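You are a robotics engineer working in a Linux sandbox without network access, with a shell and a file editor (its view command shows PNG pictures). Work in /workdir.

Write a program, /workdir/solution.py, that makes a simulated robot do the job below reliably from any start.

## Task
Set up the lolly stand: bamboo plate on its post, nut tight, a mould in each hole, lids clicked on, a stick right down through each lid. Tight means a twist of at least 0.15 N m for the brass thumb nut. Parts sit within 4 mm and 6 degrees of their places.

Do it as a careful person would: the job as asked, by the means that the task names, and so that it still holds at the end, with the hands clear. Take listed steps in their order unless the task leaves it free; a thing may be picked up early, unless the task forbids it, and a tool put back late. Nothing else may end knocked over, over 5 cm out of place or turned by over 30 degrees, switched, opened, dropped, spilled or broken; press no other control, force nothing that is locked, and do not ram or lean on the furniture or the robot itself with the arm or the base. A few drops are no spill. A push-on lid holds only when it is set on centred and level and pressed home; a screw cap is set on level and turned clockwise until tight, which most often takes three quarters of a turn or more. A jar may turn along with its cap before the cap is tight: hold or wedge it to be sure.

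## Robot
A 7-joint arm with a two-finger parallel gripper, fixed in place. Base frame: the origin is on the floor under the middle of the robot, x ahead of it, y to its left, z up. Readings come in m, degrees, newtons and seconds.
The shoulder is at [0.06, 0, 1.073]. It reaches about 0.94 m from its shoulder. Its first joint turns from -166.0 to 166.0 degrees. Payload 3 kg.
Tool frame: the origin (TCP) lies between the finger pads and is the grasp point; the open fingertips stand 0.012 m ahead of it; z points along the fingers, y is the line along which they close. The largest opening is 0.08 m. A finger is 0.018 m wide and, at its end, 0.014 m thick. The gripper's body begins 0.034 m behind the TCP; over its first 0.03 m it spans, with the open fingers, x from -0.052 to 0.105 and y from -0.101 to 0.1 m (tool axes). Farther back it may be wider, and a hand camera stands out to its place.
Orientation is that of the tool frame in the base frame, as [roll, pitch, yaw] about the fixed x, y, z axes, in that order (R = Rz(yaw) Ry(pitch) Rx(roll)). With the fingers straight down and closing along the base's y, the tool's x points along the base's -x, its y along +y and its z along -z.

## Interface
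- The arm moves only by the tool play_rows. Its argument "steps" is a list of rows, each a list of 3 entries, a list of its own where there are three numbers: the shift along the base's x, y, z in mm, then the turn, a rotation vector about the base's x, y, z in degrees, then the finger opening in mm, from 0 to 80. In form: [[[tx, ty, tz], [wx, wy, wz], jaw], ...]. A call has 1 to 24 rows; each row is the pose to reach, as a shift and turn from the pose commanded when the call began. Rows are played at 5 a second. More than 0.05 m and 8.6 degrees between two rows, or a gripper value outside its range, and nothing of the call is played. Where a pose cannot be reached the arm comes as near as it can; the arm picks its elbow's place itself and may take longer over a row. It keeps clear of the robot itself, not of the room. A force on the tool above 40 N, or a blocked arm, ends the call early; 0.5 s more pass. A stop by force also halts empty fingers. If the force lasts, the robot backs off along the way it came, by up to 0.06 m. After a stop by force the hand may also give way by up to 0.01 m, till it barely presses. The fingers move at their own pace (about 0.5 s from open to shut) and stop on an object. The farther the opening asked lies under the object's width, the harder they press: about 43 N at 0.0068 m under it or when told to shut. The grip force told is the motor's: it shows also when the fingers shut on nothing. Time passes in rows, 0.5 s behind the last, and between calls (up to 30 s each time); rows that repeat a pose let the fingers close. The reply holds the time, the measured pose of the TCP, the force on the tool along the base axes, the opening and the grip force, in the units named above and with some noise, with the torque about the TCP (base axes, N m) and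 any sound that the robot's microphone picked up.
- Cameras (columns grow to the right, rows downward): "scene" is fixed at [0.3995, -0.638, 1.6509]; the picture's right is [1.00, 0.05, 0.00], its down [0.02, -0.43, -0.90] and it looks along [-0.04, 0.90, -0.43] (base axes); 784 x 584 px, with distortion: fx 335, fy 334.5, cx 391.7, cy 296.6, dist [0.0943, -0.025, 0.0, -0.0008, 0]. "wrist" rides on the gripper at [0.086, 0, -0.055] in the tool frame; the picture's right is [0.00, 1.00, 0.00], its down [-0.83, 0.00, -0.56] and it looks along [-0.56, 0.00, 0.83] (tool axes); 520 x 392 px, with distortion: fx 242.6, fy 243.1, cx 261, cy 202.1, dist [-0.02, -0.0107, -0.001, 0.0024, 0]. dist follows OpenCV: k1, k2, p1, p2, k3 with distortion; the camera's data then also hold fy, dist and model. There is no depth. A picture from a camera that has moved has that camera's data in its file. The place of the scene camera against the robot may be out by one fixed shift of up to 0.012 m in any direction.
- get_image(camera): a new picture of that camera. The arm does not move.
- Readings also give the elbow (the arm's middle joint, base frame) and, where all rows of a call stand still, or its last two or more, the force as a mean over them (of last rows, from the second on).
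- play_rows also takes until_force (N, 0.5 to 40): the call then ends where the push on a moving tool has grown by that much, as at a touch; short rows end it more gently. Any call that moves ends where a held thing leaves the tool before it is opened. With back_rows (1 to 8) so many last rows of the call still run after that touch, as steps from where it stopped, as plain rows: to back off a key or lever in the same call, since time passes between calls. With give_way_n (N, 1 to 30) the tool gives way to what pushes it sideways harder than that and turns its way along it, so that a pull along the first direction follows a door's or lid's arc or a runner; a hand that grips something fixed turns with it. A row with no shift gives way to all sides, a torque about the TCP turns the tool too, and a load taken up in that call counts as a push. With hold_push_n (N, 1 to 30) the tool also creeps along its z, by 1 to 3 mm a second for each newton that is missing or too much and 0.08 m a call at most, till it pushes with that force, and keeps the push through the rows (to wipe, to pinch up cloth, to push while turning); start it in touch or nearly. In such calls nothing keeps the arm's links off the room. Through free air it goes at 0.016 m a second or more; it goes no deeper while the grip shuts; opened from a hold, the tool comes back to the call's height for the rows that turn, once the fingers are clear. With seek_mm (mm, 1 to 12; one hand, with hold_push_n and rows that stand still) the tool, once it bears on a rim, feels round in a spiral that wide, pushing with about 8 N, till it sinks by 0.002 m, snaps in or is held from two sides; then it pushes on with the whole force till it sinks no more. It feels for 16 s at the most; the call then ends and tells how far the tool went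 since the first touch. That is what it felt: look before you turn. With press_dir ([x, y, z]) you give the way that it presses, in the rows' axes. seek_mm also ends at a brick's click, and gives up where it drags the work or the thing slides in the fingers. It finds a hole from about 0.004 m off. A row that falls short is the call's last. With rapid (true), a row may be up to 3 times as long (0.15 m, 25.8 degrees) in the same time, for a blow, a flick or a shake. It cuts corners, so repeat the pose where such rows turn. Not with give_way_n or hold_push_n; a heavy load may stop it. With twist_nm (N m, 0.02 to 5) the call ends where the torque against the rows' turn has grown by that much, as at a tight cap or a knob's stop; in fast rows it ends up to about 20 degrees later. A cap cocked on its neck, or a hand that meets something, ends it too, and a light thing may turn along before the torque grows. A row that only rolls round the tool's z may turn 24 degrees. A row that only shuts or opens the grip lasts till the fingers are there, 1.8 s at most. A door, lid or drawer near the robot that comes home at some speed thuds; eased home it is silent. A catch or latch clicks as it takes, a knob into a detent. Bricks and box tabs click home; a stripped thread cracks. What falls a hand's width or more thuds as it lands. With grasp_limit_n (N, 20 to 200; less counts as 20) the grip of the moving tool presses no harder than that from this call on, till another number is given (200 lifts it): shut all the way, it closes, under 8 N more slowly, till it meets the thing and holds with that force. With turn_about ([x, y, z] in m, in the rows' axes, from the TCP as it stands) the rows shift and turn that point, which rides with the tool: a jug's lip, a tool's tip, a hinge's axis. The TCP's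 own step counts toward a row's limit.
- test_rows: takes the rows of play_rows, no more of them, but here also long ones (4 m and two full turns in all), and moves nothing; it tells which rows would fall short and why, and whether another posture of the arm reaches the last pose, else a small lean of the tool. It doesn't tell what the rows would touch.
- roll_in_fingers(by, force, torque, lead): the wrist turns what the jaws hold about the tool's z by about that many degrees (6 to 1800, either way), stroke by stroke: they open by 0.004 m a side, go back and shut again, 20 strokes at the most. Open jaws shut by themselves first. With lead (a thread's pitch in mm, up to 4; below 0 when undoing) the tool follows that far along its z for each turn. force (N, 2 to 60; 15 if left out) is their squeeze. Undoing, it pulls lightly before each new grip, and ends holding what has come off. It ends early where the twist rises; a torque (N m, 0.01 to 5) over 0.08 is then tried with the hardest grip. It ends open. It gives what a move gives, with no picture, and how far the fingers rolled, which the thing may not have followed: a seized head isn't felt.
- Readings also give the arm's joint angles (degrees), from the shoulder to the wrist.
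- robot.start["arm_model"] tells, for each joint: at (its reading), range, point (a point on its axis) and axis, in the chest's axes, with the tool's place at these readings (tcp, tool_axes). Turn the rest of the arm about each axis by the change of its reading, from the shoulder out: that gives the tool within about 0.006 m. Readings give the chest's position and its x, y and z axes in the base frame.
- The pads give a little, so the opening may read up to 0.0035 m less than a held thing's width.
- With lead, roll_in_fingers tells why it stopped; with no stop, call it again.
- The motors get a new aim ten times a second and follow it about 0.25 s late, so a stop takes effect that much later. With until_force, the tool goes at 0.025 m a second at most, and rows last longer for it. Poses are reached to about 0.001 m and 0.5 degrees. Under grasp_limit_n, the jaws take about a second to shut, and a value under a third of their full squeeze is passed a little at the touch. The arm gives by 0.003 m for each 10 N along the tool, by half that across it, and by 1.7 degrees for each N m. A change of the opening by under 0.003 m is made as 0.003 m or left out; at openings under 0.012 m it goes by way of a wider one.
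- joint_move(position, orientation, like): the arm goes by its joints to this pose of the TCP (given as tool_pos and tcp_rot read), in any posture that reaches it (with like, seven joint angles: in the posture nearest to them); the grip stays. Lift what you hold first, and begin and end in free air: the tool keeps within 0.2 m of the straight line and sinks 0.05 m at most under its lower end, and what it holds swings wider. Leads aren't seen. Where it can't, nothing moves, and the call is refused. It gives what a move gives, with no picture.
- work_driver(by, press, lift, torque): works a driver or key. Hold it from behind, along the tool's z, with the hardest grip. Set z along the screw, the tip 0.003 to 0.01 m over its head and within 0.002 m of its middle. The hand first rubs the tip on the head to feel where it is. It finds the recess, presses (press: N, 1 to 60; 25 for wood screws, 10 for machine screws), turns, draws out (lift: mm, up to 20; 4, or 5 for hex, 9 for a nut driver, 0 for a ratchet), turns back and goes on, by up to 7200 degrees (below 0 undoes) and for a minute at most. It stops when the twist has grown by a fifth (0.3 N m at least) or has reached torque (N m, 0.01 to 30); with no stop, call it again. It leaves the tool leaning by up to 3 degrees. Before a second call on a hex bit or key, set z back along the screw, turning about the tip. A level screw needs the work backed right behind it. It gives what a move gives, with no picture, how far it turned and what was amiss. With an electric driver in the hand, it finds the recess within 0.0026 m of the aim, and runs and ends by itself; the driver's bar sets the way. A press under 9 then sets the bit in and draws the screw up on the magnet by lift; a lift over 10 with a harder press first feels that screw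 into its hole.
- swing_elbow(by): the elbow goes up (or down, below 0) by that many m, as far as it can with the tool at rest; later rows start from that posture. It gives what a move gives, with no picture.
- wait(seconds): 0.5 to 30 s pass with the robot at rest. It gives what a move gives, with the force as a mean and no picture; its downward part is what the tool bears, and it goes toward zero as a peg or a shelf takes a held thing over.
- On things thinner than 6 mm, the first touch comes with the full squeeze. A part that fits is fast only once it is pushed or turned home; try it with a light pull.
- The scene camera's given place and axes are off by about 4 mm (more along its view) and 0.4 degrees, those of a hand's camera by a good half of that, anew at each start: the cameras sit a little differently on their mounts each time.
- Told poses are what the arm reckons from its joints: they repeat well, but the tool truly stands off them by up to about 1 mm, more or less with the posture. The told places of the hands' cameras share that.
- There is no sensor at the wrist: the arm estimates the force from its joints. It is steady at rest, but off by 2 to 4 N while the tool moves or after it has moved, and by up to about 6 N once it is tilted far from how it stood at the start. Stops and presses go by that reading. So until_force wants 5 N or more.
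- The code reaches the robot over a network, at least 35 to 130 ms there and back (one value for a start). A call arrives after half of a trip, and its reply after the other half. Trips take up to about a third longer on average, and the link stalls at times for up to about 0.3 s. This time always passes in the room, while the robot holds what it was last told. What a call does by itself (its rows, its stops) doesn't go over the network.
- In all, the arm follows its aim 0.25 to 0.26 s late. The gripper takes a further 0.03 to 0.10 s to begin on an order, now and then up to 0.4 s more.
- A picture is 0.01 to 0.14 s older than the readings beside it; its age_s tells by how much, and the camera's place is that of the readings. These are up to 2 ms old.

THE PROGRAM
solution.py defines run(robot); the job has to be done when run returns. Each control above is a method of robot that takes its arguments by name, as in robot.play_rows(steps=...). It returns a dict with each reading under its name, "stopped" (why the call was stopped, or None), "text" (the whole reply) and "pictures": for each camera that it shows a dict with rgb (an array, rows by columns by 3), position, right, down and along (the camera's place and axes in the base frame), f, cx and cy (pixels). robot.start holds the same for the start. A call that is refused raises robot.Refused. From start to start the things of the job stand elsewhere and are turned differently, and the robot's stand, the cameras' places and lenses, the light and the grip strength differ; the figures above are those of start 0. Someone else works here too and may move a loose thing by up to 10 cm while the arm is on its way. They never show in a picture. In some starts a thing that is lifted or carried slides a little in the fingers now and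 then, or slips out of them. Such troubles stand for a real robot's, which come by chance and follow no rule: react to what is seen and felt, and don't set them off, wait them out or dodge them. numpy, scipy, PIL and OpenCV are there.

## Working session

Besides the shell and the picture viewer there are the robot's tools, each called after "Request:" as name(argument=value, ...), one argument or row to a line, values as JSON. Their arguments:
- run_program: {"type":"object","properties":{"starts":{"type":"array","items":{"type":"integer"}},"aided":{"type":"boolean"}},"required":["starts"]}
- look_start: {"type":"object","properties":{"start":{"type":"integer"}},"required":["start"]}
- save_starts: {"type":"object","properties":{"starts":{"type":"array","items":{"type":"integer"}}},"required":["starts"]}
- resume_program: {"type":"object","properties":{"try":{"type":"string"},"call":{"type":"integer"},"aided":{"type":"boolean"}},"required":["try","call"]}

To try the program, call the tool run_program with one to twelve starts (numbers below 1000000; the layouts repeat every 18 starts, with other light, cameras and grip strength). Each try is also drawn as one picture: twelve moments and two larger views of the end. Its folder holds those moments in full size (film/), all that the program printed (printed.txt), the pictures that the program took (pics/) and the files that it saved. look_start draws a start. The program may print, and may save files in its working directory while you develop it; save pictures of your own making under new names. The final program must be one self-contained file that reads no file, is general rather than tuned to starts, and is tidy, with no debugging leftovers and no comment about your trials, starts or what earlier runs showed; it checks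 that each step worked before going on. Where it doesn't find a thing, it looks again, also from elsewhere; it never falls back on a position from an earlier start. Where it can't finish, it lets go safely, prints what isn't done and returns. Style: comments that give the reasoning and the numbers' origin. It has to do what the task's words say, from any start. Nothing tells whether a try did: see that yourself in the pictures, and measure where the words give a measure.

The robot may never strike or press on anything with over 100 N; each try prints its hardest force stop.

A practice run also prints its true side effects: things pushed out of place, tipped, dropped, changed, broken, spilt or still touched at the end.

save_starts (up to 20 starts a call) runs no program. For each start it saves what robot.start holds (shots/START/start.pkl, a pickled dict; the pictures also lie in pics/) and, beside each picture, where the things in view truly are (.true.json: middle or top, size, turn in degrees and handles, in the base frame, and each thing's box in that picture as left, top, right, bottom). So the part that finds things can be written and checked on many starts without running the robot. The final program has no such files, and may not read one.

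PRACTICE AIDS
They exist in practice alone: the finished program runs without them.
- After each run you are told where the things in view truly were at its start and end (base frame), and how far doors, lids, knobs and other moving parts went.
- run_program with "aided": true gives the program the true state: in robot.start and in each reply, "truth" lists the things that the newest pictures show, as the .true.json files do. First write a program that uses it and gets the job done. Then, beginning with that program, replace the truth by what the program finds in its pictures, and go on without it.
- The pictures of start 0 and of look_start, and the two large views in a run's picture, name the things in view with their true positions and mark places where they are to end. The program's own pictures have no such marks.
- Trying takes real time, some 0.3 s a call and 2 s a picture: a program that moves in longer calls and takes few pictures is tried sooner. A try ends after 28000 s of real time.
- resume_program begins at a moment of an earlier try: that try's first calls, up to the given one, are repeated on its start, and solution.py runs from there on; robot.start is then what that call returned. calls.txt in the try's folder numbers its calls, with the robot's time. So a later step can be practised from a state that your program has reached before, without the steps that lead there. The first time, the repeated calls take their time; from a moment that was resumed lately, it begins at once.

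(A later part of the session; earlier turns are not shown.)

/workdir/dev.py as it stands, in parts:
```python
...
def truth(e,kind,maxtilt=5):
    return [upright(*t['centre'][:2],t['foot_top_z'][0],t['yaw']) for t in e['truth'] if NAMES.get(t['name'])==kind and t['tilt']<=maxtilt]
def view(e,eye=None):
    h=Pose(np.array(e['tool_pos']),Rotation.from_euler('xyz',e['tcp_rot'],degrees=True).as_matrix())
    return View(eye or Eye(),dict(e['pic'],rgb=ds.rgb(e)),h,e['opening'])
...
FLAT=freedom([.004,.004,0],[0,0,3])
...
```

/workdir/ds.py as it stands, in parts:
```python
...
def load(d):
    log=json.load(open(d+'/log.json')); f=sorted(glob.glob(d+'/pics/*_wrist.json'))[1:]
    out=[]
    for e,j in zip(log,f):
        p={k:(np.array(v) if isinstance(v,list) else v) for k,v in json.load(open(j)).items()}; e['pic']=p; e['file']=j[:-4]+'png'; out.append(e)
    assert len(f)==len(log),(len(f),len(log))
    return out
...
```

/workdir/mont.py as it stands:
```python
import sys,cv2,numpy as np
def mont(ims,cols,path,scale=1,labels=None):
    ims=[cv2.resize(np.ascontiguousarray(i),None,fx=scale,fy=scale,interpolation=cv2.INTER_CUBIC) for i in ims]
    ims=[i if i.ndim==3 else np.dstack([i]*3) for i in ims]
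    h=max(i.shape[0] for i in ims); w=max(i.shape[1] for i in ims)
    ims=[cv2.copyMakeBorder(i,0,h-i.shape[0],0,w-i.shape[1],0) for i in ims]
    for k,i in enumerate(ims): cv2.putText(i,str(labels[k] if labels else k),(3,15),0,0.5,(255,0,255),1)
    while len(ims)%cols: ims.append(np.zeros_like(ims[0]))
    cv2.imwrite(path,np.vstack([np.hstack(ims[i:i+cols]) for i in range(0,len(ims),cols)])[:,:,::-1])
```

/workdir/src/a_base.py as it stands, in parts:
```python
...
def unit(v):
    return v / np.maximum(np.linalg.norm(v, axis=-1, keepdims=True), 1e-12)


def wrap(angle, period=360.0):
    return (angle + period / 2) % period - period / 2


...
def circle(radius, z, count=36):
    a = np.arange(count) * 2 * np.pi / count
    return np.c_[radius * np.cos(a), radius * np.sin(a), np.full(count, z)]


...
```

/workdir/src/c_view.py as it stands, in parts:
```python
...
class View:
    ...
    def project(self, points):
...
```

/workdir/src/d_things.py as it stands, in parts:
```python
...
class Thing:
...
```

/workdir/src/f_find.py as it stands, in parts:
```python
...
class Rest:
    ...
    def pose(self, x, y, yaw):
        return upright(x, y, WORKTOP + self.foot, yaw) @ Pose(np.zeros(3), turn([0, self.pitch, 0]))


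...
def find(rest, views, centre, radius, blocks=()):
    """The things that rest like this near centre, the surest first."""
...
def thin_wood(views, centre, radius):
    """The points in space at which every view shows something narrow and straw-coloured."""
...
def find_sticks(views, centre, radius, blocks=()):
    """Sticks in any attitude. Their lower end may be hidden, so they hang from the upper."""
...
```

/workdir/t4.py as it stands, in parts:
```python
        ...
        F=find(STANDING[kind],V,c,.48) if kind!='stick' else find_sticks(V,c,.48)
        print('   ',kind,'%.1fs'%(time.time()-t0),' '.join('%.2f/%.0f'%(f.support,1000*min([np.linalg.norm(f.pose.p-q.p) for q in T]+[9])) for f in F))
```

Request:
run_program(
  starts=[0,4,5,6,7,8,9,11,12,13,14,16],
  aided=true,
)

```text
start 0: the program ran to its end; ended at 41 s after 39 calls; force stops 0; side effects: none; picture: runs/010_start0/film.png
truly, at the start (base frame, m): lolly stand middle [0.493, 0.485, 0.933], turned -44.0 degrees; bamboo plate middle [0.427, 0.414, 0.904], turned -49.0 degrees; lolly mould middle [0.25, 0.513, 0.939], turned -85.0 degrees; lolly stick middle [0.748, 0.32, 0.967], turned 45.0 degrees; lolly mould middle [0.274, 0.661, 0.939], turned -71.0 degrees; lolly stick middle [0.724, 0.344, 0.967], turned 45.0 degrees; lolly mould middle [0.38, 0.614, 0.939], turned -54.0 degrees; lolly stick middle [0.697, 0.371, 0.967], turned 45.0 degrees; lolly mould middle [0.408, 0.694, 0.939], turned -12.0 degrees; lolly stick middle [0.671, 0.397, 0.967], turned 45.0 degrees; brass thumb nut middle [0.303, 0.428, 0.907], turned -86.0 degrees; slotted lid middle [0.575, 0.28, 0.911], turned -50.0 degrees; slotted lid middle [0.547, 0.209, 0.911], turned -54.0 degrees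; slotted lid middle [0.629, 0.349, 0.911], turned -57.0 degrees; slotted lid middle [0.643, 0.231, 0.911], turned -60.0 degrees
truly, at the end (base frame, m): lolly stand middle [0.493, 0.485, 0.933], turned -44.0 degrees; bamboo plate middle [0.427, 0.414, 0.904], turned -49.0 degrees; lolly mould middle [0.25, 0.513, 0.939], turned -85.0 degrees; lolly stick middle [0.748, 0.32, 0.967], turned 45.0 degrees; lolly stick middle [0.724, 0.344, 0.967], turned 45.0 degrees; lolly mould middle [0.38, 0.614, 0.939], turned -54.0 degrees; lolly stick middle [0.697, 0.371, 0.967], turned 45.0 degrees; lolly mould middle [0.408, 0.694, 0.939], turned -12.0 degrees; lolly stick middle [0.671, 0.397, 0.967], turned 45.0 degrees; brass thumb nut middle [0.303, 0.428, 0.907], turned -86.0 degrees; slotted lid middle [0.575, 0.28, 0.911], turned -50.0 degrees; slotted lid middle [0.547, 0.209, 0.911], turned -54.0 degrees; slotted lid middle [0.629, 0.349, 0.911], turned -57.0 degrees; slotted lid middle [0.643, 0.231, 0.911], turned -60.0 degrees; dried date middle [0.678, 0.528, 0.915], turned -50.0 degrees; teaspoon middle [0.781, 0.4, 0.907], turned -37.0 degrees

start 4: the program ran to its end; ended at 42 s after 39 calls; force stops 0; side effects: none; picture: runs/010_start4/film.png
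truly, at the start (base frame, m): lolly stand middle [0.307, 0.529, 0.933], turned -56.0 degrees; bamboo plate middle [0.258, 0.422, 0.904], turned -48.0 degrees; lolly mould middle [0.077, 0.622, 0.939], turned 75.0 degrees; lolly stick middle [0.571, 0.355, 0.967], turned 45.0 degrees; lolly mould middle [0.107, 0.701, 0.939], turned -62.0 degrees; lolly stick middle [0.548, 0.379, 0.967], turned 45.0 degrees; lolly mould middle [0.4, 0.779, 0.939], turned 128.0 degrees; lolly stick middle [0.52, 0.406, 0.967], turned 45.0 degrees; lolly mould middle [0.183, 0.723, 0.939], turned -112.0 degrees; lolly stick middle [0.495, 0.432, 0.967], turned 45.0 degrees; brass thumb nut middle [0.13, 0.545, 0.907], turned -39.0 degrees; slotted lid middle [0.384, 0.312, 0.911], turned -35.0 degrees; slotted lid middle [0.44, 0.235, 0.911], turned -22.0 degrees; slotted lid middle [0.429, 0.382, 0.911], turned -31.0 degrees; slotted lid middle [0.506, 0.301, 0.911], turned -44.0 degrees
truly, at the end (base frame, m): lolly stand middle [0.307, 0.529, 0.933], turned -56.0 degrees; bamboo plate middle [0.258, 0.422, 0.904], turned -48.0 degrees; lolly mould middle [0.077, 0.622, 0.939], turned 75.0 degrees; lolly stick middle [0.571, 0.355, 0.967], turned 45.0 degrees; lolly mould middle [0.107, 0.701, 0.939], turned -62.0 degrees; lolly stick middle [0.548, 0.379, 0.967], turned 45.0 degrees; lolly mould middle [0.4, 0.779, 0.939], turned 128.0 degrees; lolly stick middle [0.52, 0.406, 0.967], turned 45.0 degrees; lolly mould middle [0.183, 0.723, 0.939], turned -112.0 degrees; lolly stick middle [0.495, 0.432, 0.967], turned 45.0 degrees; brass thumb nut middle [0.13, 0.545, 0.907], turned -39.0 degrees; slotted lid middle [0.384, 0.312, 0.911], turned -35.0 degrees; slotted lid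 middle [0.44, 0.235, 0.911], turned -22.0 degrees; slotted lid middle [0.429, 0.382, 0.911], turned -31.0 degrees; slotted lid middle [0.506, 0.301, 0.911], turned -44.0 degrees; teaspoon middle [0.605, 0.435, 0.907], turned -37.0 degrees

start 5: the program ran to its end; ended at 44 s after 39 calls; force stops 0; side effects: none; picture: runs/010_start5/film.png
truly, at the start (base frame, m): lolly stand middle [0.472, 0.647, 0.933], turned -44.0 degrees; bamboo plate middle [0.413, 0.517, 0.904], turned -66.0 degrees; lolly mould middle [0.295, 0.693, 0.939], turned -105.0 degrees; lolly stick middle [0.712, 0.426, 0.967], turned 45.0 degrees; lolly mould middle [0.189, 0.81, 0.939], turned 103.0 degrees; lolly stick middle [0.689, 0.449, 0.967], turned 45.0 degrees; lolly mould middle [0.247, 0.742, 0.939], turned 150.0 degrees; lolly stick middle [0.661, 0.477, 0.967], turned 45.0 degrees; lolly mould middle [0.395, 0.81, 0.939], turned -102.0 degrees; lolly stick middle [0.636, 0.502, 0.967], turned 45.0 degrees; brass thumb nut middle [0.229, 0.629, 0.907], turned -102.0 degrees; slotted lid middle [0.515, 0.366, 0.911], turned -43.0 degrees; slotted lid middle [0.579, 0.278, 0.911], turned -41.0 degrees; slotted lid middle [0.577, 0.43, 0.911], turned -36.0 degrees; slotted lid middle [0.63, 0.328, 0.911], turned -61.0 degrees
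truly, at the end (base frame, m): lolly stand middle [0.472, 0.647, 0.933], turned -44.0 degrees; bamboo plate middle [0.413, 0.517, 0.904], turned -66.0 degrees; lolly mould middle [0.295, 0.693, 0.939], turned -105.0 degrees; lolly stick middle [0.712, 0.426, 0.967], turned 45.0 degrees; lolly mould middle [0.189, 0.81, 0.939], turned 103.0 degrees; lolly stick middle [0.689, 0.449, 0.967], turned 45.0 degrees; lolly mould middle [0.247, 0.742, 0.939], turned 150.0 degrees; lolly stick middle [0.661, 0.477, 0.967], turned 45.0 degrees; lolly mould middle [0.395, 0.81, 0.939], turned -102.0 degrees; lolly stick middle [0.636, 0.502, 0.967], turned 45.0 degrees; brass thumb nut middle [0.229, 0.629, 0.907], turned -102.0 degrees; slotted lid middle [0.515, 0.366, 0.911], turned -43.0 degrees; slotted lid middle [0.579, 0.278, 0.911], turned -41.0 degrees; slotted lid middle [0.577, 0.43, 0.911], turned -36.0 degrees; slotted lid middle [0.63, 0.328, 0.911], turned -61.0 degrees; teaspoon middle [0.746, 0.506, 0.907], turned -37.0 degrees

start 6: the program ran to its end; ended at 25 s after 18 calls; force stops 0; side effects: none; picture: runs/010_start6/film.png
truly, at the start (base frame, m): lolly stand middle [0.364, 0.598, 0.933], turned -45.0 degrees; bamboo plate middle [0.309, 0.471, 0.904], turned -48.0 degrees; lolly mould middle [0.256, 0.781, 0.939], turned -39.0 degrees; lolly stick middle [0.642, 0.426, 0.967], turned 45.0 degrees; lolly mould middle [0.189, 0.68, 0.939], turned 31.0 degrees; lolly stick middle [0.618, 0.449, 0.967], turned 45.0 degrees; lolly mould middle [0.439, 0.662, 0.939], turned 137.0 degrees; lolly stick middle [0.591, 0.477, 0.967], turned 45.0 degrees; lolly mould middle [0.184, 0.804, 0.939], turned 33.0 degrees; lolly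 stick middle [0.565, 0.502, 0.967], turned 45.0 degrees; brass thumb nut middle [0.182, 0.614, 0.907], turned -48.0 degrees; slotted lid middle [0.45, 0.373, 0.911], turned -62.0 degrees; slotted lid middle [0.626, 0.359, 0.911], turned -46.0 degrees; slotted lid middle [0.497, 0.475, 0.911], turned -34.0 degrees; slotted lid middle [0.553, 0.388, 0.911], turned -22.0 degrees
truly, at the end (base frame, m): lolly stand middle [0.364, 0.598, 0.933], turned -45.0 degrees; bamboo plate middle [0.309, 0.471, 0.904], turned -48.0 degrees; lolly mould middle [0.256, 0.781, 0.939], turned -39.0 degrees; lolly stick middle [0.642, 0.426, 0.967], turned 45.0 degrees; lolly mould middle [0.189, 0.68, 0.939], turned 31.0 degrees; lolly stick middle [0.618, 0.449, 0.967], turned 45.0 degrees; lolly mould middle [0.439, 0.662, 0.939], turned 137.0 degrees; lolly stick middle [0.591, 0.477, 0.967], turned 45.0 degrees; lolly mould middle [0.184, 0.804, 0.939], turned 33.0 degrees; lolly stick middle [0.565, 0.502, 0.967], turned 45.0 degrees; brass thumb nut middle [0.182, 0.614, 0.907], turned -48.0 degrees; slotted lid middle [0.45, 0.373, 0.911], turned -62.0 degrees; slotted lid middle [0.626, 0.359, 0.911], turned -46.0 degrees; slotted lid middle [0.497, 0.475, 0.911], turned -34.0 degrees; slotted lid middle [0.553, 0.388, 0.911], turned -22.0 degrees; dried date middle [0.572, 0.634, 0.915], turned -50.0 degrees
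~~^^^^^^^^^^^^^^^
  File "solution.py", line 312, in run
    for d in ds: a.move(arc(r,az+d,1.17,12)); T+=look()
                 ~~~~~~^^^^^^^^^^^^^^^^^^^^^
  File "solution.py", line 237, in move
    raise Setback("the arm fell short of its aim")
<run_path>.Setback: the arm fell short of its aim

start 7: the program ran to its end; ended at 45 s after 39 calls; force stops 0; side effects: none; picture: runs/010_start7/film.png
truly, at the start (base frame, m): lolly stand middle [0.361, 0.551, 0.933], turned -47.0 degrees; bamboo plate middle [0.254, 0.425, 0.904], turned -41.0 degrees; lolly mould middle [0.119, 0.601, 0.939], turned -35.0 degrees; lolly stick middle [0.571, 0.356, 0.967], turned 45.0 degrees; lolly mould middle [0.084, 0.666, 0.939], turned 152.0 degrees; lolly stick middle [0.548, 0.379, 0.967], turned 45.0 degrees; lolly mould middle [0.261, 0.706, 0.939], turned 119.0 degrees; lolly stick middle [0.52, 0.406, 0.967], turned 45.0 degrees; lolly mould middle [0.153, 0.696, 0.939], turned -126.0 degrees; lolly stick middle [0.494, 0.432, 0.967], turned 45.0 degrees; brass thumb nut middle [0.187, 0.609, 0.907], turned 162.0 degrees; slotted lid middle [0.374, 0.299, 0.911], turned -41.0 degrees; slotted lid middle [0.438, 0.256, 0.911], turned -63.0 degrees; slotted lid middle [0.389, 0.402, 0.911], turned -45.0 degrees; slotted lid middle [0.462, 0.353, 0.911], turned -67.0 degrees
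truly, at the end (base frame, m): lolly stand middle [0.361, 0.551, 0.933], turned -47.0 degrees; bamboo plate middle [0.254, 0.425, 0.904], turned -41.0 degrees; lolly mould middle [0.119, 0.601, 0.939], turned -35.0 degrees; lolly stick middle [0.571, 0.356, 0.967], turned 45.0 degrees; lolly mould middle [0.084, 0.666, 0.939], turned 152.0 degrees; lolly stick middle [0.548, 0.379, 0.967], turned 45.0 degrees; lolly mould middle [0.261, 0.706, 0.939], turned 119.0 degrees; lolly stick middle [0.52, 0.406, 0.967], turned 45.0 degrees; lolly mould middle [0.153, 0.696, 0.939], turned -126.0 degrees; lolly stick middle [0.494, 0.432, 0.967], turned 45.0 degrees; brass thumb nut middle [0.187, 0.609, 0.907], turned 162.0 degrees; slotted lid middle [0.374, 0.299, 0.911], turned -41.0 degrees; slotted lid middle [0.438, 0.256, 0.911], turned -63.0 degrees; slotted lid middle [0.389, 0.402, 0.911], turned -45.0 degrees; slotted lid middle [0.462, 0.353, 0.911], turned -67.0 degrees; teaspoon middle [0.604, 0.435, 0.907], turned -37.0 degrees

start 8: the program ran to its end; ended at 40 s after 39 calls; force stops 0; side effects: none; picture: runs/010_start8/film.png
truly, at the start (base frame, m): lolly stand middle [0.488, 0.48, 0.933], turned -47.0 degrees; bamboo plate middle [0.356, 0.345, 0.904], turned -43.0 degrees; lolly mould middle [0.37, 0.599, 0.939], turned 6.0 degrees; lolly stick middle [0.712, 0.285, 0.967], turned 45.0 degrees; lolly mould middle [0.188, 0.531, 0.939], turned 25.0 degrees; lolly stick middle [0.689, 0.308, 0.967], turned 45.0 degrees; lolly mould middle [0.492, 0.672, 0.939], turned 148.0 degrees; lolly stick middle [0.661, 0.336, 0.967], turned 45.0 degrees; lolly mould middle [0.239, 0.572, 0.939], turned 120.0 degrees; lolly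 stick middle [0.636, 0.361, 0.967], turned 45.0 degrees; brass thumb nut middle [0.231, 0.451, 0.907], turned 9.0 degrees; slotted lid middle [0.53, 0.249, 0.911], turned -30.0 degrees; slotted lid middle [0.584, 0.18, 0.911], turned -24.0 degrees; slotted lid middle [0.577, 0.312, 0.911], turned -28.0 degrees; slotted lid middle [0.635, 0.232, 0.911], turned -47.0 degrees
truly, at the end (base frame, m): lolly stand middle [0.488, 0.48, 0.933], turned -47.0 degrees; bamboo plate middle [0.356, 0.345, 0.904], turned -43.0 degrees; lolly mould middle [0.37, 0.599, 0.939], turned 6.0 degrees; lolly stick middle [0.712, 0.285, 0.967], turned 45.0 degrees; lolly stick middle [0.689, 0.308, 0.967], turned 45.0 degrees; lolly mould middle [0.492, 0.672, 0.939], turned 148.0 degrees; lolly stick middle [0.661, 0.336, 0.967], turned 45.0 degrees; lolly stick middle [0.636, 0.361, 0.967], turned 45.0 degrees; slotted lid middle [0.53, 0.249, 0.911], turned -30.0 degrees; slotted lid middle [0.584, 0.18, 0.911], turned -24.0 degrees; slotted lid middle [0.577, 0.312, 0.911], turned -28.0 degrees; slotted lid middle [0.635, 0.232, 0.911], turned -47.0 degrees; teaspoon middle [0.746, 0.364, 0.907], turned -37.0 degrees; dried date middle [0.642, 0.492, 0.915], turned -50.0 degrees; dried date middle [0.657, 0.507, 0.914], turned -43.0 degrees; date dish middle [0.657, 0.509, 0.914], turned -45.0 degrees

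start 9: the program ran to its end; ended at 39 s after 39 calls; force stops 0; side effects: none; picture: runs/010_start9/film.png
truly, at the start (base frame, m): lolly stand middle [0.338, 0.485, 0.933], turned -45.0 degrees; bamboo plate middle [0.271, 0.398, 0.904], turned -52.0 degrees; lolly mould middle [0.216, 0.623, 0.939], turned -26.0 degrees; lolly stick middle [0.606, 0.32, 0.967], turned 45.0 degrees; lolly mould middle [0.138, 0.678, 0.939], turned 118.0 degrees; lolly stick middle [0.583, 0.343, 0.967], turned 45.0 degrees; lolly mould middle [0.388, 0.71, 0.939], turned -16.0 degrees; lolly stick middle [0.555, 0.371, 0.967], turned 45.0 degrees; lolly mould middle [0.187, 0.729, 0.939], turned -23.0 degrees; lolly stick middle [0.53, 0.397, 0.967], turned 45.0 degrees; brass thumb nut middle [0.121, 0.522, 0.907], turned 108.0 degrees; slotted lid middle [0.406, 0.283, 0.911], turned -54.0 degrees; slotted lid middle [0.42, 0.206, 0.911], turned -62.0 degrees; slotted lid middle [0.472, 0.325, 0.911], turned -34.0 degrees; slotted lid middle [0.533, 0.231, 0.911], turned -34.0 degrees
truly, at the end (base frame, m): lolly stand middle [0.338, 0.485, 0.933], turned -45.0 degrees; bamboo plate middle [0.271, 0.398, 0.904], turned -52.0 degrees; lolly mould middle [0.216, 0.623, 0.939], turned -26.0 degrees; lolly stick middle [0.606, 0.32, 0.967], turned 45.0 degrees; lolly mould middle [0.138, 0.678, 0.939], turned 118.0 degrees; lolly stick middle [0.583, 0.343, 0.967], turned 45.0 degrees; lolly mould middle [0.388, 0.71, 0.939], turned -16.0 degrees; lolly stick middle [0.555, 0.371, 0.967], turned 45.0 degrees; lolly mould middle [0.187, 0.729, 0.939], turned -23.0 degrees; lolly stick middle [0.53, 0.397, 0.967], turned 45.0 degrees; brass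 thumb nut middle [0.121, 0.522, 0.907], turned 108.0 degrees; slotted lid middle [0.406, 0.283, 0.911], turned -54.0 degrees; slotted lid middle [0.42, 0.206, 0.911], turned -62.0 degrees; slotted lid middle [0.472, 0.325, 0.911], turned -34.0 degrees; slotted lid middle [0.533, 0.231, 0.911], turned -34.0 degrees; teaspoon middle [0.64, 0.4, 0.907], turned -37.0 degrees

start 11: the program ran to its end; ended at 44 s after 39 calls; force stops 0; side effects: none; picture: runs/010_start11/film.png
truly, at the start (base frame, m): lolly stand middle [0.466, 0.591, 0.933], turned -50.0 degrees; bamboo plate middle [0.355, 0.462, 0.904], turned -46.0 degrees; lolly mould middle [0.215, 0.685, 0.939], turned -35.0 degrees; lolly stick middle [0.677, 0.391, 0.967], turned 45.0 degrees; lolly mould middle [0.172, 0.738, 0.939], turned 36.0 degrees; lolly stick middle [0.654, 0.414, 0.967], turned 45.0 degrees; lolly mould middle [0.311, 0.616, 0.939], turned 42.0 degrees; lolly stick middle [0.626, 0.442, 0.967], turned 45.0 degrees; lolly mould middle [0.318, 0.763, 0.939], turned -1.0 degrees; lolly stick middle [0.6, 0.467, 0.967], turned 45.0 degrees; brass thumb nut middle [0.177, 0.548, 0.907], turned 27.0 degrees; slotted lid middle [0.481, 0.445, 0.911], turned -47.0 degrees; slotted lid middle [0.476, 0.298, 0.911], turned -24.0 degrees; slotted lid middle [0.508, 0.364, 0.911], turned -30.0 degrees; slotted lid middle [0.582, 0.319, 0.911], turned -50.0 degrees
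truly, at the end (base frame, m): lolly stand middle [0.466, 0.591, 0.933], turned -50.0 degrees; bamboo plate middle [0.355, 0.462, 0.904], turned -46.0 degrees; lolly mould middle [0.215, 0.685, 0.939], turned -35.0 degrees; lolly stick middle [0.677, 0.391, 0.967], turned 45.0 degrees; lolly mould middle [0.172, 0.738, 0.939], turned 36.0 degrees; lolly stick middle [0.654, 0.414, 0.967], turned 45.0 degrees; lolly mould middle [0.311, 0.616, 0.939], turned 42.0 degrees; lolly stick middle [0.626, 0.442, 0.967], turned 45.0 degrees; lolly mould middle [0.318, 0.763, 0.939], turned -1.0 degrees; lolly stick middle [0.6, 0.467, 0.967], turned 45.0 degrees; brass thumb nut middle [0.177, 0.548, 0.907], turned 27.0 degrees; slotted lid middle [0.481, 0.445, 0.911], turned -47.0 degrees; slotted lid middle [0.476, 0.298, 0.911], turned -24.0 degrees; slotted lid middle [0.508, 0.364, 0.911], turned -30.0 degrees; slotted lid middle [0.582, 0.319, 0.911], turned -50.0 degrees; teaspoon middle [0.71, 0.471, 0.907], turned -37.0 degrees

start 12: the program ran to its end; ended at 39 s after 39 calls; force stops 0; side effects: none; picture: runs/010_start12/film.png
truly, at the start (base frame, m): lolly stand middle [0.337, 0.444, 0.933], turned 142.0 degrees; bamboo plate middle [0.238, 0.38, 0.904], turned -47.0 degrees; lolly mould middle [0.188, 0.599, 0.939], turned -35.0 degrees; lolly stick middle [0.571, 0.285, 0.967], turned 45.0 degrees; lolly mould middle [0.158, 0.531, 0.939], turned 103.0 degrees; lolly stick middle [0.548, 0.308, 0.967], turned 45.0 degrees; lolly mould middle [0.251, 0.649, 0.939], turned -178.0 degrees; lolly stick middle [0.52, 0.336, 0.967], turned 45.0 degrees; lolly mould middle [0.077, 0.621, 0.939], turned 77.0 degrees; lolly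 stick middle [0.495, 0.361, 0.967], turned 45.0 degrees; brass thumb nut middle [0.076, 0.518, 0.907], turned -66.0 degrees; slotted lid middle [0.38, 0.216, 0.911], turned -45.0 degrees; slotted lid middle [0.434, 0.138, 0.911], turned -52.0 degrees; slotted lid middle [0.428, 0.275, 0.911], turned -46.0 degrees; slotted lid middle [0.524, 0.215, 0.911], turned -67.0 degrees; drinking glass middle [0.449, 0.605, 0.955], turned -45.0 degrees
truly, at the end (base frame, m): lolly stand middle [0.337, 0.444, 0.933], turned 142.0 degrees; bamboo plate middle [0.238, 0.38, 0.904], turned -47.0 degrees; lolly mould middle [0.188, 0.599, 0.939], turned -35.0 degrees; lolly stick middle [0.571, 0.285, 0.967], turned 45.0 degrees; lolly mould middle [0.158, 0.531, 0.939], turned 103.0 degrees; lolly stick middle [0.548, 0.308, 0.967], turned 45.0 degrees; lolly mould middle [0.251, 0.649, 0.939], turned -178.0 degrees; lolly stick middle [0.52, 0.336, 0.967], turned 45.0 degrees; lolly mould middle [0.077, 0.621, 0.939], turned 77.0 degrees; lolly stick middle [0.495, 0.361, 0.967], turned 45.0 degrees; brass thumb nut middle [0.076, 0.518, 0.907], turned -66.0 degrees; slotted lid middle [0.38, 0.216, 0.911], turned -45.0 degrees; slotted lid middle [0.434, 0.138, 0.911], turned -52.0 degrees; slotted lid middle [0.428, 0.275, 0.911], turned -46.0 degrees; slotted lid middle [0.524, 0.215, 0.911], turned -67.0 degrees; teaspoon middle [0.605, 0.364, 0.907], turned -37.0 degrees

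start 13: the program ran to its end; ended at 44 s after 39 calls; force stops 0; side effects: none; picture: runs/010_start13/film.png
truly, at the start (base frame, m): lolly stand middle [0.328, 0.497, 0.933], turned -61.0 degrees; bamboo plate middle [0.193, 0.414, 0.904], turned -67.0 degrees; lolly mould middle [0.129, 0.662, 0.939], turned 144.0 degrees; lolly stick middle [0.536, 0.32, 0.967], turned 45.0 degrees; lolly mould middle [0.07, 0.565, 0.939], turned -23.0 degrees; lolly stick middle [0.512, 0.343, 0.967], turned 45.0 degrees; lolly mould middle [0.211, 0.696, 0.939], turned 35.0 degrees; lolly stick middle [0.485, 0.371, 0.967], turned 45.0 degrees; lolly mould middle [0.126, 0.758, 0.939], turned -136.0 degrees; lolly stick middle [0.459, 0.396, 0.967], turned 45.0 degrees; brass thumb nut middle [0.029, 0.52, 0.907], turned 31.0 degrees; slotted lid middle [0.318, 0.302, 0.911], turned -25.0 degrees; slotted lid middle [0.505, 0.242, 0.911], turned -56.0 degrees; slotted lid middle [0.414, 0.349, 0.911], turned -44.0 degrees; slotted lid middle [0.355, 0.195, 0.911], turned -34.0 degrees; dried date middle [0.466, 0.528, 0.915], turned -50.0 degrees
truly, at the end (base frame, m): lolly stand middle [0.328, 0.497, 0.933], turned -61.0 degrees; bamboo plate middle [0.193, 0.414, 0.904], turned -67.0 degrees; lolly mould middle [0.129, 0.662, 0.939], turned 144.0 degrees; lolly stick middle [0.536, 0.32, 0.967], turned 45.0 degrees; lolly mould middle [0.07, 0.565, 0.939], turned -23.0 degrees; lolly stick middle [0.512, 0.343, 0.967], turned 45.0 degrees; lolly mould middle [0.211, 0.696, 0.939], turned 35.0 degrees; lolly stick middle [0.485, 0.371, 0.967], turned 45.0 degrees; lolly mould middle [0.126, 0.758, 0.939], turned -136.0 degrees;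 lolly stick middle [0.459, 0.396, 0.967], turned 45.0 degrees; brass thumb nut middle [0.029, 0.52, 0.907], turned 31.0 degrees; slotted lid middle [0.318, 0.302, 0.911], turned -25.0 degrees; slotted lid middle [0.505, 0.242, 0.911], turned -56.0 degrees; slotted lid middle [0.414, 0.349, 0.911], turned -44.0 degrees; slotted lid middle [0.355, 0.195, 0.911], turned -34.0 degrees; teaspoon middle [0.569, 0.4, 0.907], turned -37.0 degrees

start 14: the program ran to its end; ended at 47 s after 40 calls; force stops 0; side effects: none; picture: runs/010_start14/film.png
truly, at the start (base frame, m): lolly stand middle [0.329, 0.42, 0.933], turned -46.0 degrees; bamboo plate middle [0.209, 0.361, 0.904], turned -42.0 degrees; lolly mould middle [0.339, 0.567, 0.939], turned 59.0 degrees; lolly stick middle [0.571, 0.285, 0.967], turned 45.0 degrees; lolly mould middle [0.126, 0.662, 0.939], turned -10.0 degrees; lolly stick middle [0.548, 0.308, 0.967], turned 45.0 degrees; lolly mould middle [0.261, 0.595, 0.939], turned 51.0 degrees; lolly stick middle [0.52, 0.336, 0.967], turned 45.0 degrees; lolly mould middle [0.082, 0.62, 0.939], turned 130.0 degrees; lolly stick middle [0.494, 0.361, 0.967], turned 45.0 degrees; brass thumb nut middle [0.037, 0.546, 0.907], turned 124.0 degrees; slotted lid middle [0.349, 0.208, 0.911], turned -28.0 degrees; slotted lid middle [0.448, 0.178, 0.911], turned -42.0 degrees; slotted lid middle [0.439, 0.292, 0.911], turned -66.0 degrees; slotted lid middle [0.522, 0.252, 0.911], turned -51.0 degrees
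truly, at the end (base frame, m): lolly stand middle [0.329, 0.42, 0.933], turned -46.0 degrees; bamboo plate middle [0.209, 0.361, 0.904], turned -42.0 degrees; lolly mould middle [0.339, 0.567, 0.939], turned 59.0 degrees; lolly stick middle [0.571, 0.285, 0.967], turned 45.0 degrees; lolly mould middle [0.126, 0.662, 0.939], turned -10.0 degrees; lolly stick middle [0.548, 0.308, 0.967], turned 45.0 degrees; lolly mould middle [0.261, 0.595, 0.939], turned 51.0 degrees; lolly stick middle [0.52, 0.336, 0.967], turned 45.0 degrees; lolly mould middle [0.082, 0.62, 0.939], turned 130.0 degrees; lolly stick middle [0.494, 0.361, 0.967], turned 45.0 degrees; brass thumb nut middle [0.037, 0.546, 0.907], turned 124.0 degrees; slotted lid middle [0.349, 0.208, 0.911], turned -28.0 degrees; slotted lid middle [0.448, 0.178, 0.911], turned -42.0 degrees; slotted lid middle [0.439, 0.292, 0.911], turned -66.0 degrees; slotted lid middle [0.522, 0.252, 0.911], turned -51.0 degrees; teaspoon middle [0.604, 0.364, 0.907], turned -37.0 degrees

start 16: the program ran to its end; ended at 45 s after 39 calls; force stops 0; side effects: none; picture: runs/010_start16/film.png
truly, at the start (base frame, m): lolly stand middle [0.33, 0.564, 0.933], turned 129.0 degrees; bamboo plate middle [0.234, 0.442, 0.904], turned -51.0 degrees; lolly mould middle [0.124, 0.592, 0.939], turned 163.0 degrees; lolly stick middle [0.571, 0.356, 0.967], turned 45.0 degrees; lolly mould middle [0.014, 0.762, 0.939], turned -166.0 degrees; lolly stick middle [0.548, 0.379, 0.967], turned 45.0 degrees; lolly mould middle [0.264, 0.727, 0.939], turned 147.0 degrees; lolly stick middle [0.52, 0.406, 0.967], turned 45.0 degrees; lolly mould middle [0.151, 0.668, 0.939], turned 76.0 degrees; lolly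 stick middle [0.494, 0.432, 0.967], turned 45.0 degrees; brass thumb nut middle [0.03, 0.611, 0.907], turned 60.0 degrees; slotted lid middle [0.371, 0.324, 0.911], turned -60.0 degrees; slotted lid middle [0.501, 0.243, 0.911], turned -46.0 degrees; slotted lid middle [0.397, 0.393, 0.911], turned -42.0 degrees; slotted lid middle [0.505, 0.332, 0.911], turned -48.0 degrees; drinking glass middle [0.449, 0.675, 0.955], turned -45.0 degrees
truly, at the end (base frame, m): lolly stand middle [0.33, 0.564, 0.933], turned 129.0 degrees; bamboo plate middle [0.234, 0.442, 0.904], turned -51.0 degrees; lolly mould middle [0.124, 0.592, 0.939], turned 163.0 degrees; lolly stick middle [0.571, 0.356, 0.967], turned 45.0 degrees; lolly mould middle [0.014, 0.762, 0.939], turned -166.0 degrees; lolly stick middle [0.548, 0.379, 0.967], turned 45.0 degrees; lolly mould middle [0.264, 0.727, 0.939], turned 147.0 degrees; lolly stick middle [0.52, 0.406, 0.967], turned 45.0 degrees; lolly mould middle [0.151, 0.668, 0.939], turned 76.0 degrees; lolly stick middle [0.494, 0.432, 0.967], turned 45.0 degrees; brass thumb nut middle [0.03, 0.611, 0.907], turned 60.0 degrees; slotted lid middle [0.371, 0.324, 0.911], turned -60.0 degrees; slotted lid middle [0.501, 0.243, 0.911], turned -46.0 degrees; slotted lid middle [0.397, 0.393, 0.911], turned -42.0 degrees; slotted lid middle [0.505, 0.332, 0.911], turned -48.0 degrees; teaspoon middle [0.604, 0.435, 0.907], turned -37.0 degrees
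```

```bash
cd /workdir; grep -v PIC runs/010_start6/rows.txt | tail -4; grep -v PIC runs/010_start7/rows.txt | cut -c1-170 | head -14; python - <<'E'
import pickle
st=pickle.load(open('shots/6/start.pkl','rb')); print(st['arm_model'])
E
```

```text
12 play move {} 13 17.6 [0.3091, 0.4711, 1.0603] [-180.0, 0.1, -118.0] [0.1, 2.5, -1.2] 0.08 [131.3, -5.1, -68.0, 122.4, -5.5, 59.5, 4.2]  []
14 play move {} 10 20.3 [0.3088, 0.4713, 1.06] [179.9, 0.1, 172.3] [2.0, 0.2, -1.6] 0.08 [126.3, -4.2, -63.2, 122.5, -4.5, 59.3, 73.2]  []
16 play move {} 7 22.6 [0.4905, 0.3147, 1.1703] [-179.9, -11.9, -143.8] [-0.1, 0.4, -1.6] 0.08 [140.1, -16.9, -94.5, 98.1, -14.7, 92.6, 11.8]  []
18 play move {} 7 24.6 [0.3139, 0.467, 1.1712] [-179.9, -11.8, -118.6] [2.7, 2.7, -1.4] 0.08 [164.1, -17.2, -93.1, 98.4, -15.0, 92.6, 12.2]  []
2 play move {} 7 2.5 [-0.0228, 0.426, 1.2494] [179.9, 0.0, -138.8] [2.1, 0.3, -1.8] 0.0799 [85.2, -22.7, 12.6, 115.4, 4.9, 86.8, 55.3]  []
4 play move {} 9 5.1 [-0.023, 0.4259, 1.2497] [179.9, -0.2, -78.6] [3.2, 2.3, 1.0] 0.0799 [94.6, -22.0, 5.1, 115.2, 2.0, 86.9, -2.2]  []
6 play move {} 9 7.7 [-0.0235, 0.4261, 1.2497] [179.9, 0.2, -18.8] [1.6, 1.9, 1.5] 0.0799 [103.8, -22.0, -2.2, 115.4, -0.7, 86.6, -59.4]  []
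8 play move {} 12 10.9 [0.2544, 0.4247, 1.06] [179.8, 0.1, 65.5] [1.0, -0.3, 0.9] 0.0799 [107.1, -16.9, -39.6, 134.5, -12.7, 59.4, -170.1]  []
10 play move {} 13 14.2 [0.2541, 0.4249, 1.0597] [-179.9, 0.0, -24.6] [1.6, 1.8, 1.1] 0.0799 [94.3, -14.7, -27.6, 134.8, -7.9, 58.5, -83.8]  []
12 play move {} 13 17.6 [0.2543, 0.4249, 1.0599] [-179.9, 0.2, -114.4] [3.2, 1.4, -0.1] 0.0799 [83.2, -13.7, -17.0, 134.9, -4.8, 58.1, 3.6]  []
14 play move {} 10 20.3 [0.2543, 0.4248, 1.0599] [-179.9, 0.1, 175.6] [0.5, 1.0, -0.1] 0.0799 [76.1, -13.1, -10.2, 134.7, -2.8, 58.3, 72.1]  []
16 play move {} 7 22.5 [0.421, 0.2968, 1.1701] [179.9, -12.1, -140.4] [1.5, 0.1, 1.1] 0.0799 [72.7, -10.6, -30.5, 112.1, -4.6, 89.1, 4.1]  []
18 play move {} 6 24.6 [0.2538, 0.4248, 1.1699] [179.9, -12.2, -114.5] [1.0, 1.8, 1.8] 0.0799 [85.4, -9.5, -18.4, 112.2, -2.5, 89.1, 2.3]  []
20 play move {} 6 26.6 [0.0479, 0.4668, 1.1705] [180.0, -11.8, -88.5] [2.6, 2.3, 0.7] 0.0799 [94.2, -9.3, -2.5, 112.4, -0.4, 88.7, 0.3]  []
22 play move {} 6 28.6 [-0.0041, 0.6741, 1.1701] [179.9, -12.1, -84.6] [2.5, 0.8, -0.8] 0.0799 [97.7, 38.5, -4.6, 45.6, 2.7, 108.1, -1.0]  []
24 play move {} 5 31.2 [0.1728, 0.668, 1.1698] [179.9, -12.0, -99.3] [2.6, 1.6, -1.1] 0.0799 [84.2, 38.4, -7.5, 46.0, 4.4, 107.8, -1.9]  []
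26 play move {} 5 33.0 [0.341, 0.6159, 1.1698] [179.9, -12.1, -114.6] [1.9, 1.3, 0.9] 0.0799 [70.8, 38.6, -10.5, 45.9, 6.2, 108.0, -2.3]  []
28 play move {} 5 34.8 [0.4905, 0.5226, 1.1702] [179.9, -12.2, -129.5] [1.6, 0.5, 1.1] 0.0799 [59.4, 39.6, -18.1, 45.0, 10.7, 108.8, -4.0]  []
{'at': [58.73, -44.01, -13.15, 144.65, -9.27, 78.78, 51.0], 'range': [[-164.0, 164.0], [-99.0, 99.0], [-164.0, 164.0], [6.0, 174.0], [-164.0, 164.0], [-33.0, 179.0], [-209.0, 119.0]], 'point': [[0.06, 0.0, 0.0], [0.06, 0.0, 0.0], [-0.054, -0.1877, 0.2273], [-0.0079, -0.148, 0.2831], [0.2493, 0.1487, 0.288], [0.2493, 0.1487, 0.288], [0.3046, 0.2171, 0.181]], 'axis': [[0.0, 0.0, 1.0], [-0.8548, 0.519, 0.0], [-0.3606, -0.5939, 0.7192], [-0.7475, 0.6452, 0.158], [0.6169, 0.7625, -0.1951], [-0.7774, 0.629, 0.0], [-0.0003, -0.0004, -1.0]], 'slides': [False, False, False, False, False, False, False], 'tcp': [0.3046, 0.2171, 0.081], 'tool_axes': [[-1.0, -0.0005, 0.0003], [-0.0005, 1.0, -0.0004], [-0.0003, -0.0004, -1.0]]}
```

```bash
cd /workdir && cat > t5.py <<'E'
from dev import *
import dev,time
cv2.setNumThreads(1)
dev.FOUND=0.4
for d in sorted(glob.glob('runs/010*'))[int(sys.argv[1])::2]:
    L=ds.load(d)
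    if len(L)<20: continue
    eye=Eye(); V=[view(e,eye) for e in L]; pl=truth(L[5],'plate')[0]
    out=d[5:]
    def rep(F,kind):
        T=[q for e in L for q in truth(e,kind)]
        return ' '.join('%.2f/%.0f'%(f.support,1000*min([np.linalg.norm(f.middle-Thing(kind,q).middle) for q in T]+[.999])) for f in F)
    if len(sys.argv)<3: out+='\n  first '+' | '.join(rep(find(STANDING['plate'],[v],v.hand.p,.6)[:2],'plate') for v in V[:4])
    t=Thing('plate',pl)
    for k in range(2): t=fit(t,V[4:8],FLAT,eye=eye)
    c=pl.p+.12*unit(pl.p*[1,1,0]); B=[]
    for kind in list(STANDING):
        F=find(STANDING[kind],V[8:16],c,.48,B); out+='\n  '+kind+' '+rep(F[:SHAPES[kind].count+2],kind)
        if kind!='glass': B+=[b for f in F[:SHAPES[kind].count] for b in f.blocks]
    t0=time.time(); F=find_sticks(V[8:16],c,.48,B); out+='\n  stick %.0fs '%(time.time()-t0)+rep(F,'stick')
    T=truth(L[-1],'stick'); F=find_sticks(V[16:],np.mean([q.p for q in T],0),.2,B); out+='\n  near '+rep(F,'stick')+' yaw '+' '.join('%.0f,%.1f'%(wrap(f.pose.yaw-T[0].yaw,180),f.pose.lean) for f in F[:4])
    print(out.replace('\n ',' |'),flush=True)
E
export OMP_NUM_THREADS=1; time (python t5.py 0 & python t5.py 1; wait)
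```

```text
010_start11 | first 1.00/3 0.46/133 | 0.50/133 | 1.00/2 0.94/137 | 1.00/2 0.64/53 | stand 0.96/2 0.71/169 0.64/51 | plate 1.00/1 0.61/50 0.58/52 | nut 0.91/1 | lid 0.90/1 0.86/1 0.83/1 0.81/2 | mould 0.82/2 0.82/2 0.81/1 0.80/1 0.41/364 | glass 0.85/2 0.80/355 0.74/475 | stick 5s 0.65/235 0.98/201 0.62/286 0.70/242 0.43/205 0.40/210 | near 0.69/2 0.68/2 0.63/1 0.46/166 0.60/2 yaw 7,1.5 -2,1.4 4,1.8 -62,11.4
010_start0 | first 0.99/2 0.65/51 | 1.00/1 0.73/51 | 1.00/2 0.59/53 |  | stand 0.98/1 0.67/98 0.65/51 | plate 1.00/1 0.60/51 0.60/51 | nut 0.80/1 | lid 0.82/0 0.81/1 0.81/1 0.80/1 | mould 0.85/1 0.84/1 0.81/0 0.81/1 0.44/294 | glass 0.91/401 0.82/1 0.63/396 | stick 6s 0.97/282 0.40/285 0.86/235 0.51/254 0.61/2 | near 0.66/2 0.69/1 0.62/1 0.63/1 0.52/179 yaw -7,1.8 4,2.1 -4,1.3 1,2.3
010_start13 | first 0.99/2 0.73/49 | 0.98/2 0.71/50 | 0.99/2 0.66/51 | 1.00/1 0.65/52 | stand 0.98/1 0.66/68 0.63/158 | plate 1.00/1 0.60/51 0.52/52 | nut 0.95/1 | lid 0.89/1 0.88/1 0.81/1 0.80/1 | mould 0.83/1 0.82/1 0.82/2 0.78/1 0.48/366 0.47/316 | glass 0.76/1 0.73/466 0.66/386 | stick 6s 0.76/316 0.99/271 0.43/294 0.43/273 0.73/233 | near 0.66/2 0.61/2 0.54/1 yaw -0,0.9 4,1.3 -0,2.2
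010_start12 | first 0.99/3 0.61/49 | 0.99/3 0.61/49 | 1.00/4 0.53/54 | 1.00/4 0.49/48 | stand 0.98/1 0.73/116 0.54/129 | plate 1.00/2 0.57/50 0.50/52 | nut 0.93/1 | lid 0.84/2 0.82/1 0.81/1 0.79/1 | mould 0.84/1 0.84/1 0.78/1 0.76/1 0.49/379 0.45/455 | glass 0.76/1 0.59/381 0.41/460 | stick 6s 0.75/212 0.64/245 0.61/222 0.60/262 0.65/3 0.59/227 | near 0.56/154 0.60/1 0.60/1 yaw 25,14.7 6,1.1 -2,1.3
010_start16 | first 1.00/3 0.62/49 | 0.99/3 0.56/50 | 0.99/3 0.55/53 | 0.99/2 0.63/136 | stand 0.98/0 0.75/155 0.65/45 | plate 1.00/0 0.60/51 0.54/51 | nut 0.89/1 | lid 0.86/1 0.85/1 0.84/0 0.82/1 | mould 0.85/0 0.80/0 0.80/1 0.61/0 0.51/230 0.47/488 | glass 0.77/1 0.62/384 0.44/359 | stick 6s 0.95/216 0.68/318 0.58/257 0.53/295 0.71/2 0.57/6 0.58/1 | near 0.65/1 0.65/0 0.60/163 0.51/1 yaw 3,1.6 2,1.2 62,20.5 5,1.9
010_start14 | first  |  |  | 1.00/3 0.61/52 | stand 0.98/1 0.81/131 0.66/67 | plate 1.00/1 0.54/52 0.49/50 | nut 0.92/2 | lid 0.88/2 0.86/2 0.83/2 0.82/2 | mould 0.88/1 0.84/0 0.82/1 0.81/2 0.50/358 0.41/408 | glass 0.86/1 0.58/358 0.47/154 | stick 5s 0.79/294 0.64/273 0.97/322 0.61/300 0.46/284 0.49/322 | near 0.68/0 0.72/1 0.67/1 0.64/1 yaw 4,1.8 13,1.0 17,1.5 -36,2.4
010_start5 | first 1.00/1 0.47/135 | 1.00/3 0.76/147 | 1.00/3 0.65/136 | 1.00/6 0.65/56 | stand 0.97/2 0.69/141 0.68/49 | plate 1.00/2 0.61/53 0.61/49 | nut 0.85/2 | lid 0.84/2 0.82/2 0.81/1 0.81/1 | mould 0.88/3 0.77/2 0.74/3 0.67/3 | glass 1.00/354 1.00/560 0.72/2 | stick 7s 0.82/282 1.00/192 0.63/262 0.69/1 0.68/2 0.70/2 0.69/2 | near 0.66/3 0.68/2 0.66/1 0.65/2 yaw -2,1.7 -1,1.6 -1,1.8 -1,1.7
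010_start4 | first 1.00/2 0.82/135 | 1.00/1 0.90/135 | 1.00/2 0.59/50 | 0.99/3 0.61/49 | stand 0.99/1 0.75/117 0.61/79 | plate 1.00/0 0.59/51 0.53/51 | nut 0.87/1 | lid 0.92/0 0.86/1 0.83/0 0.81/1 | mould 0.85/0 0.82/1 0.82/0 0.81/1 0.46/443 0.44/519 | glass 0.82/1 0.56/354 0.43/496 | stick 6s 0.83/270 0.59/288 0.70/222 0.45/271 0.40/271 0.47/270 | near 0.55/150 0.59/157 0.62/1 0.63/1 0.58/167 0.54/1 yaw 56,13.1 -60,13.0 2,1.6 1,1.2
010_start8 | first 1.00/1 0.64/52 | 0.99/1 0.63/52 | 1.00/0 0.55/51 | 0.99/1 0.88/136 | stand 0.97/1 0.69/188 0.66/64 | plate 0.99/1 0.55/52 0.54/50 | nut 0.83/1 | lid 0.87/0 0.87/1 0.84/1 0.83/1 | mould 0.86/1 0.84/1 0.84/0 0.82/1 | glass 1.00/398 0.86/1 0.69/391 | stick 6s 0.62/248 0.50/248 0.59/321 0.67/242 0.41/256 0.47/327 0.61/258 | near 0.59/1 0.71/1 0.67/1 0.60/1 yaw 5,1.9 -4,1.8 6,2.1 -1,1.8
010_start7 | first 0.99/2 0.64/49 | 1.00/2 0.63/50 | 1.00/1 1.00/134 |  | stand 0.98/1 0.74/166 0.67/49 | plate 1.00/1 0.57/50 0.52/52 | nut 0.93/1 | lid 0.85/1 0.85/1 0.85/1 0.84/1 | mould 0.89/1 0.86/2 0.85/1 0.82/2 0.57/298 0.53/401 | glass 0.83/1 0.62/356 0.56/493 | stick 7s 0.65/230 0.48/264 0.71/253 0.50/268 0.58/277 0.62/239 | near 0.53/146 0.55/162 0.67/1 0.62/1 0.40/195 0.49/2 yaw 4,17.4 -57,12.4 3,1.0 2,1.4
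010_start9 | first 0.98/6 0.61/45 | 1.00/6 0.60/46 | 0.99/4 0.55/53 | 0.93/16 0.53/118 | stand 0.99/1 0.80/108 0.61/70 | plate 0.99/1 0.58/50 0.53/52 | nut 0.81/0 | lid 0.85/1 0.85/1 0.84/0 0.81/2 | mould 0.92/1 0.86/2 0.84/1 0.81/0 0.51/397 0.50/456 | glass 0.85/1 0.55/378 | stick 5s 0.78/263 0.85/222 0.61/229 0.74/6 0.64/256 0.45/292 | near 0.67/1 0.64/1 0.58/165 0.71/1 0.61/1 yaw -4,1.2 3,2.0 62,17.3 8,1.0
real	3m54.639s
user	7m6.668s
sys	0m0.582s
```

```bash
cd /workdir && cat > t6.py <<'E'
from dev import *
import dev
dev.FOUND=0.45
ims=[]
for d in ['runs/010_start12','runs/010_start13']:
    L=ds.load(d); eye=Eye(); V=[view(e,eye) for e in L]; pl=truth(L[5],'plate')[0]; t=Thing('plate',pl)
    for k in range(2): t=fit(t,V[4:8],FLAT,eye=eye)
    c=pl.p+.12*unit(pl.p*[1,1,0]); B=t.blocks+Thing('nut',[q for e in L for q in truth(e,'nut')][0]).blocks
    for VV,cc,r,show in ((V[8:16],c,.48,(0,7)),(V[16:],np.mean([q.p for q in truth(L[-1],'stick')],0),.2,(0,2))):
        P=thin_wood(VV,cc,r); F=find_sticks(VV,cc,r,B); print(len(P))
        for i in show:
            v=VV[i]; im=np.clip(v.rgb*190,0,255).astype(np.uint8)
            for p in v.project(P[::3]): cv2.circle(im,tuple(np.int32(p.round())),0,(0,200,0))
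            for f in F: cv2.line(im,*[tuple(np.int32(p)) for p in v.project(f.pose([[0,0,0],[0,0,.125]]))],(255,0,0))
            ims.append(im)
mont(ims,4,'v/m.png',.92)
E
python t6.py
```

```text
20015
1318
13655
442
```

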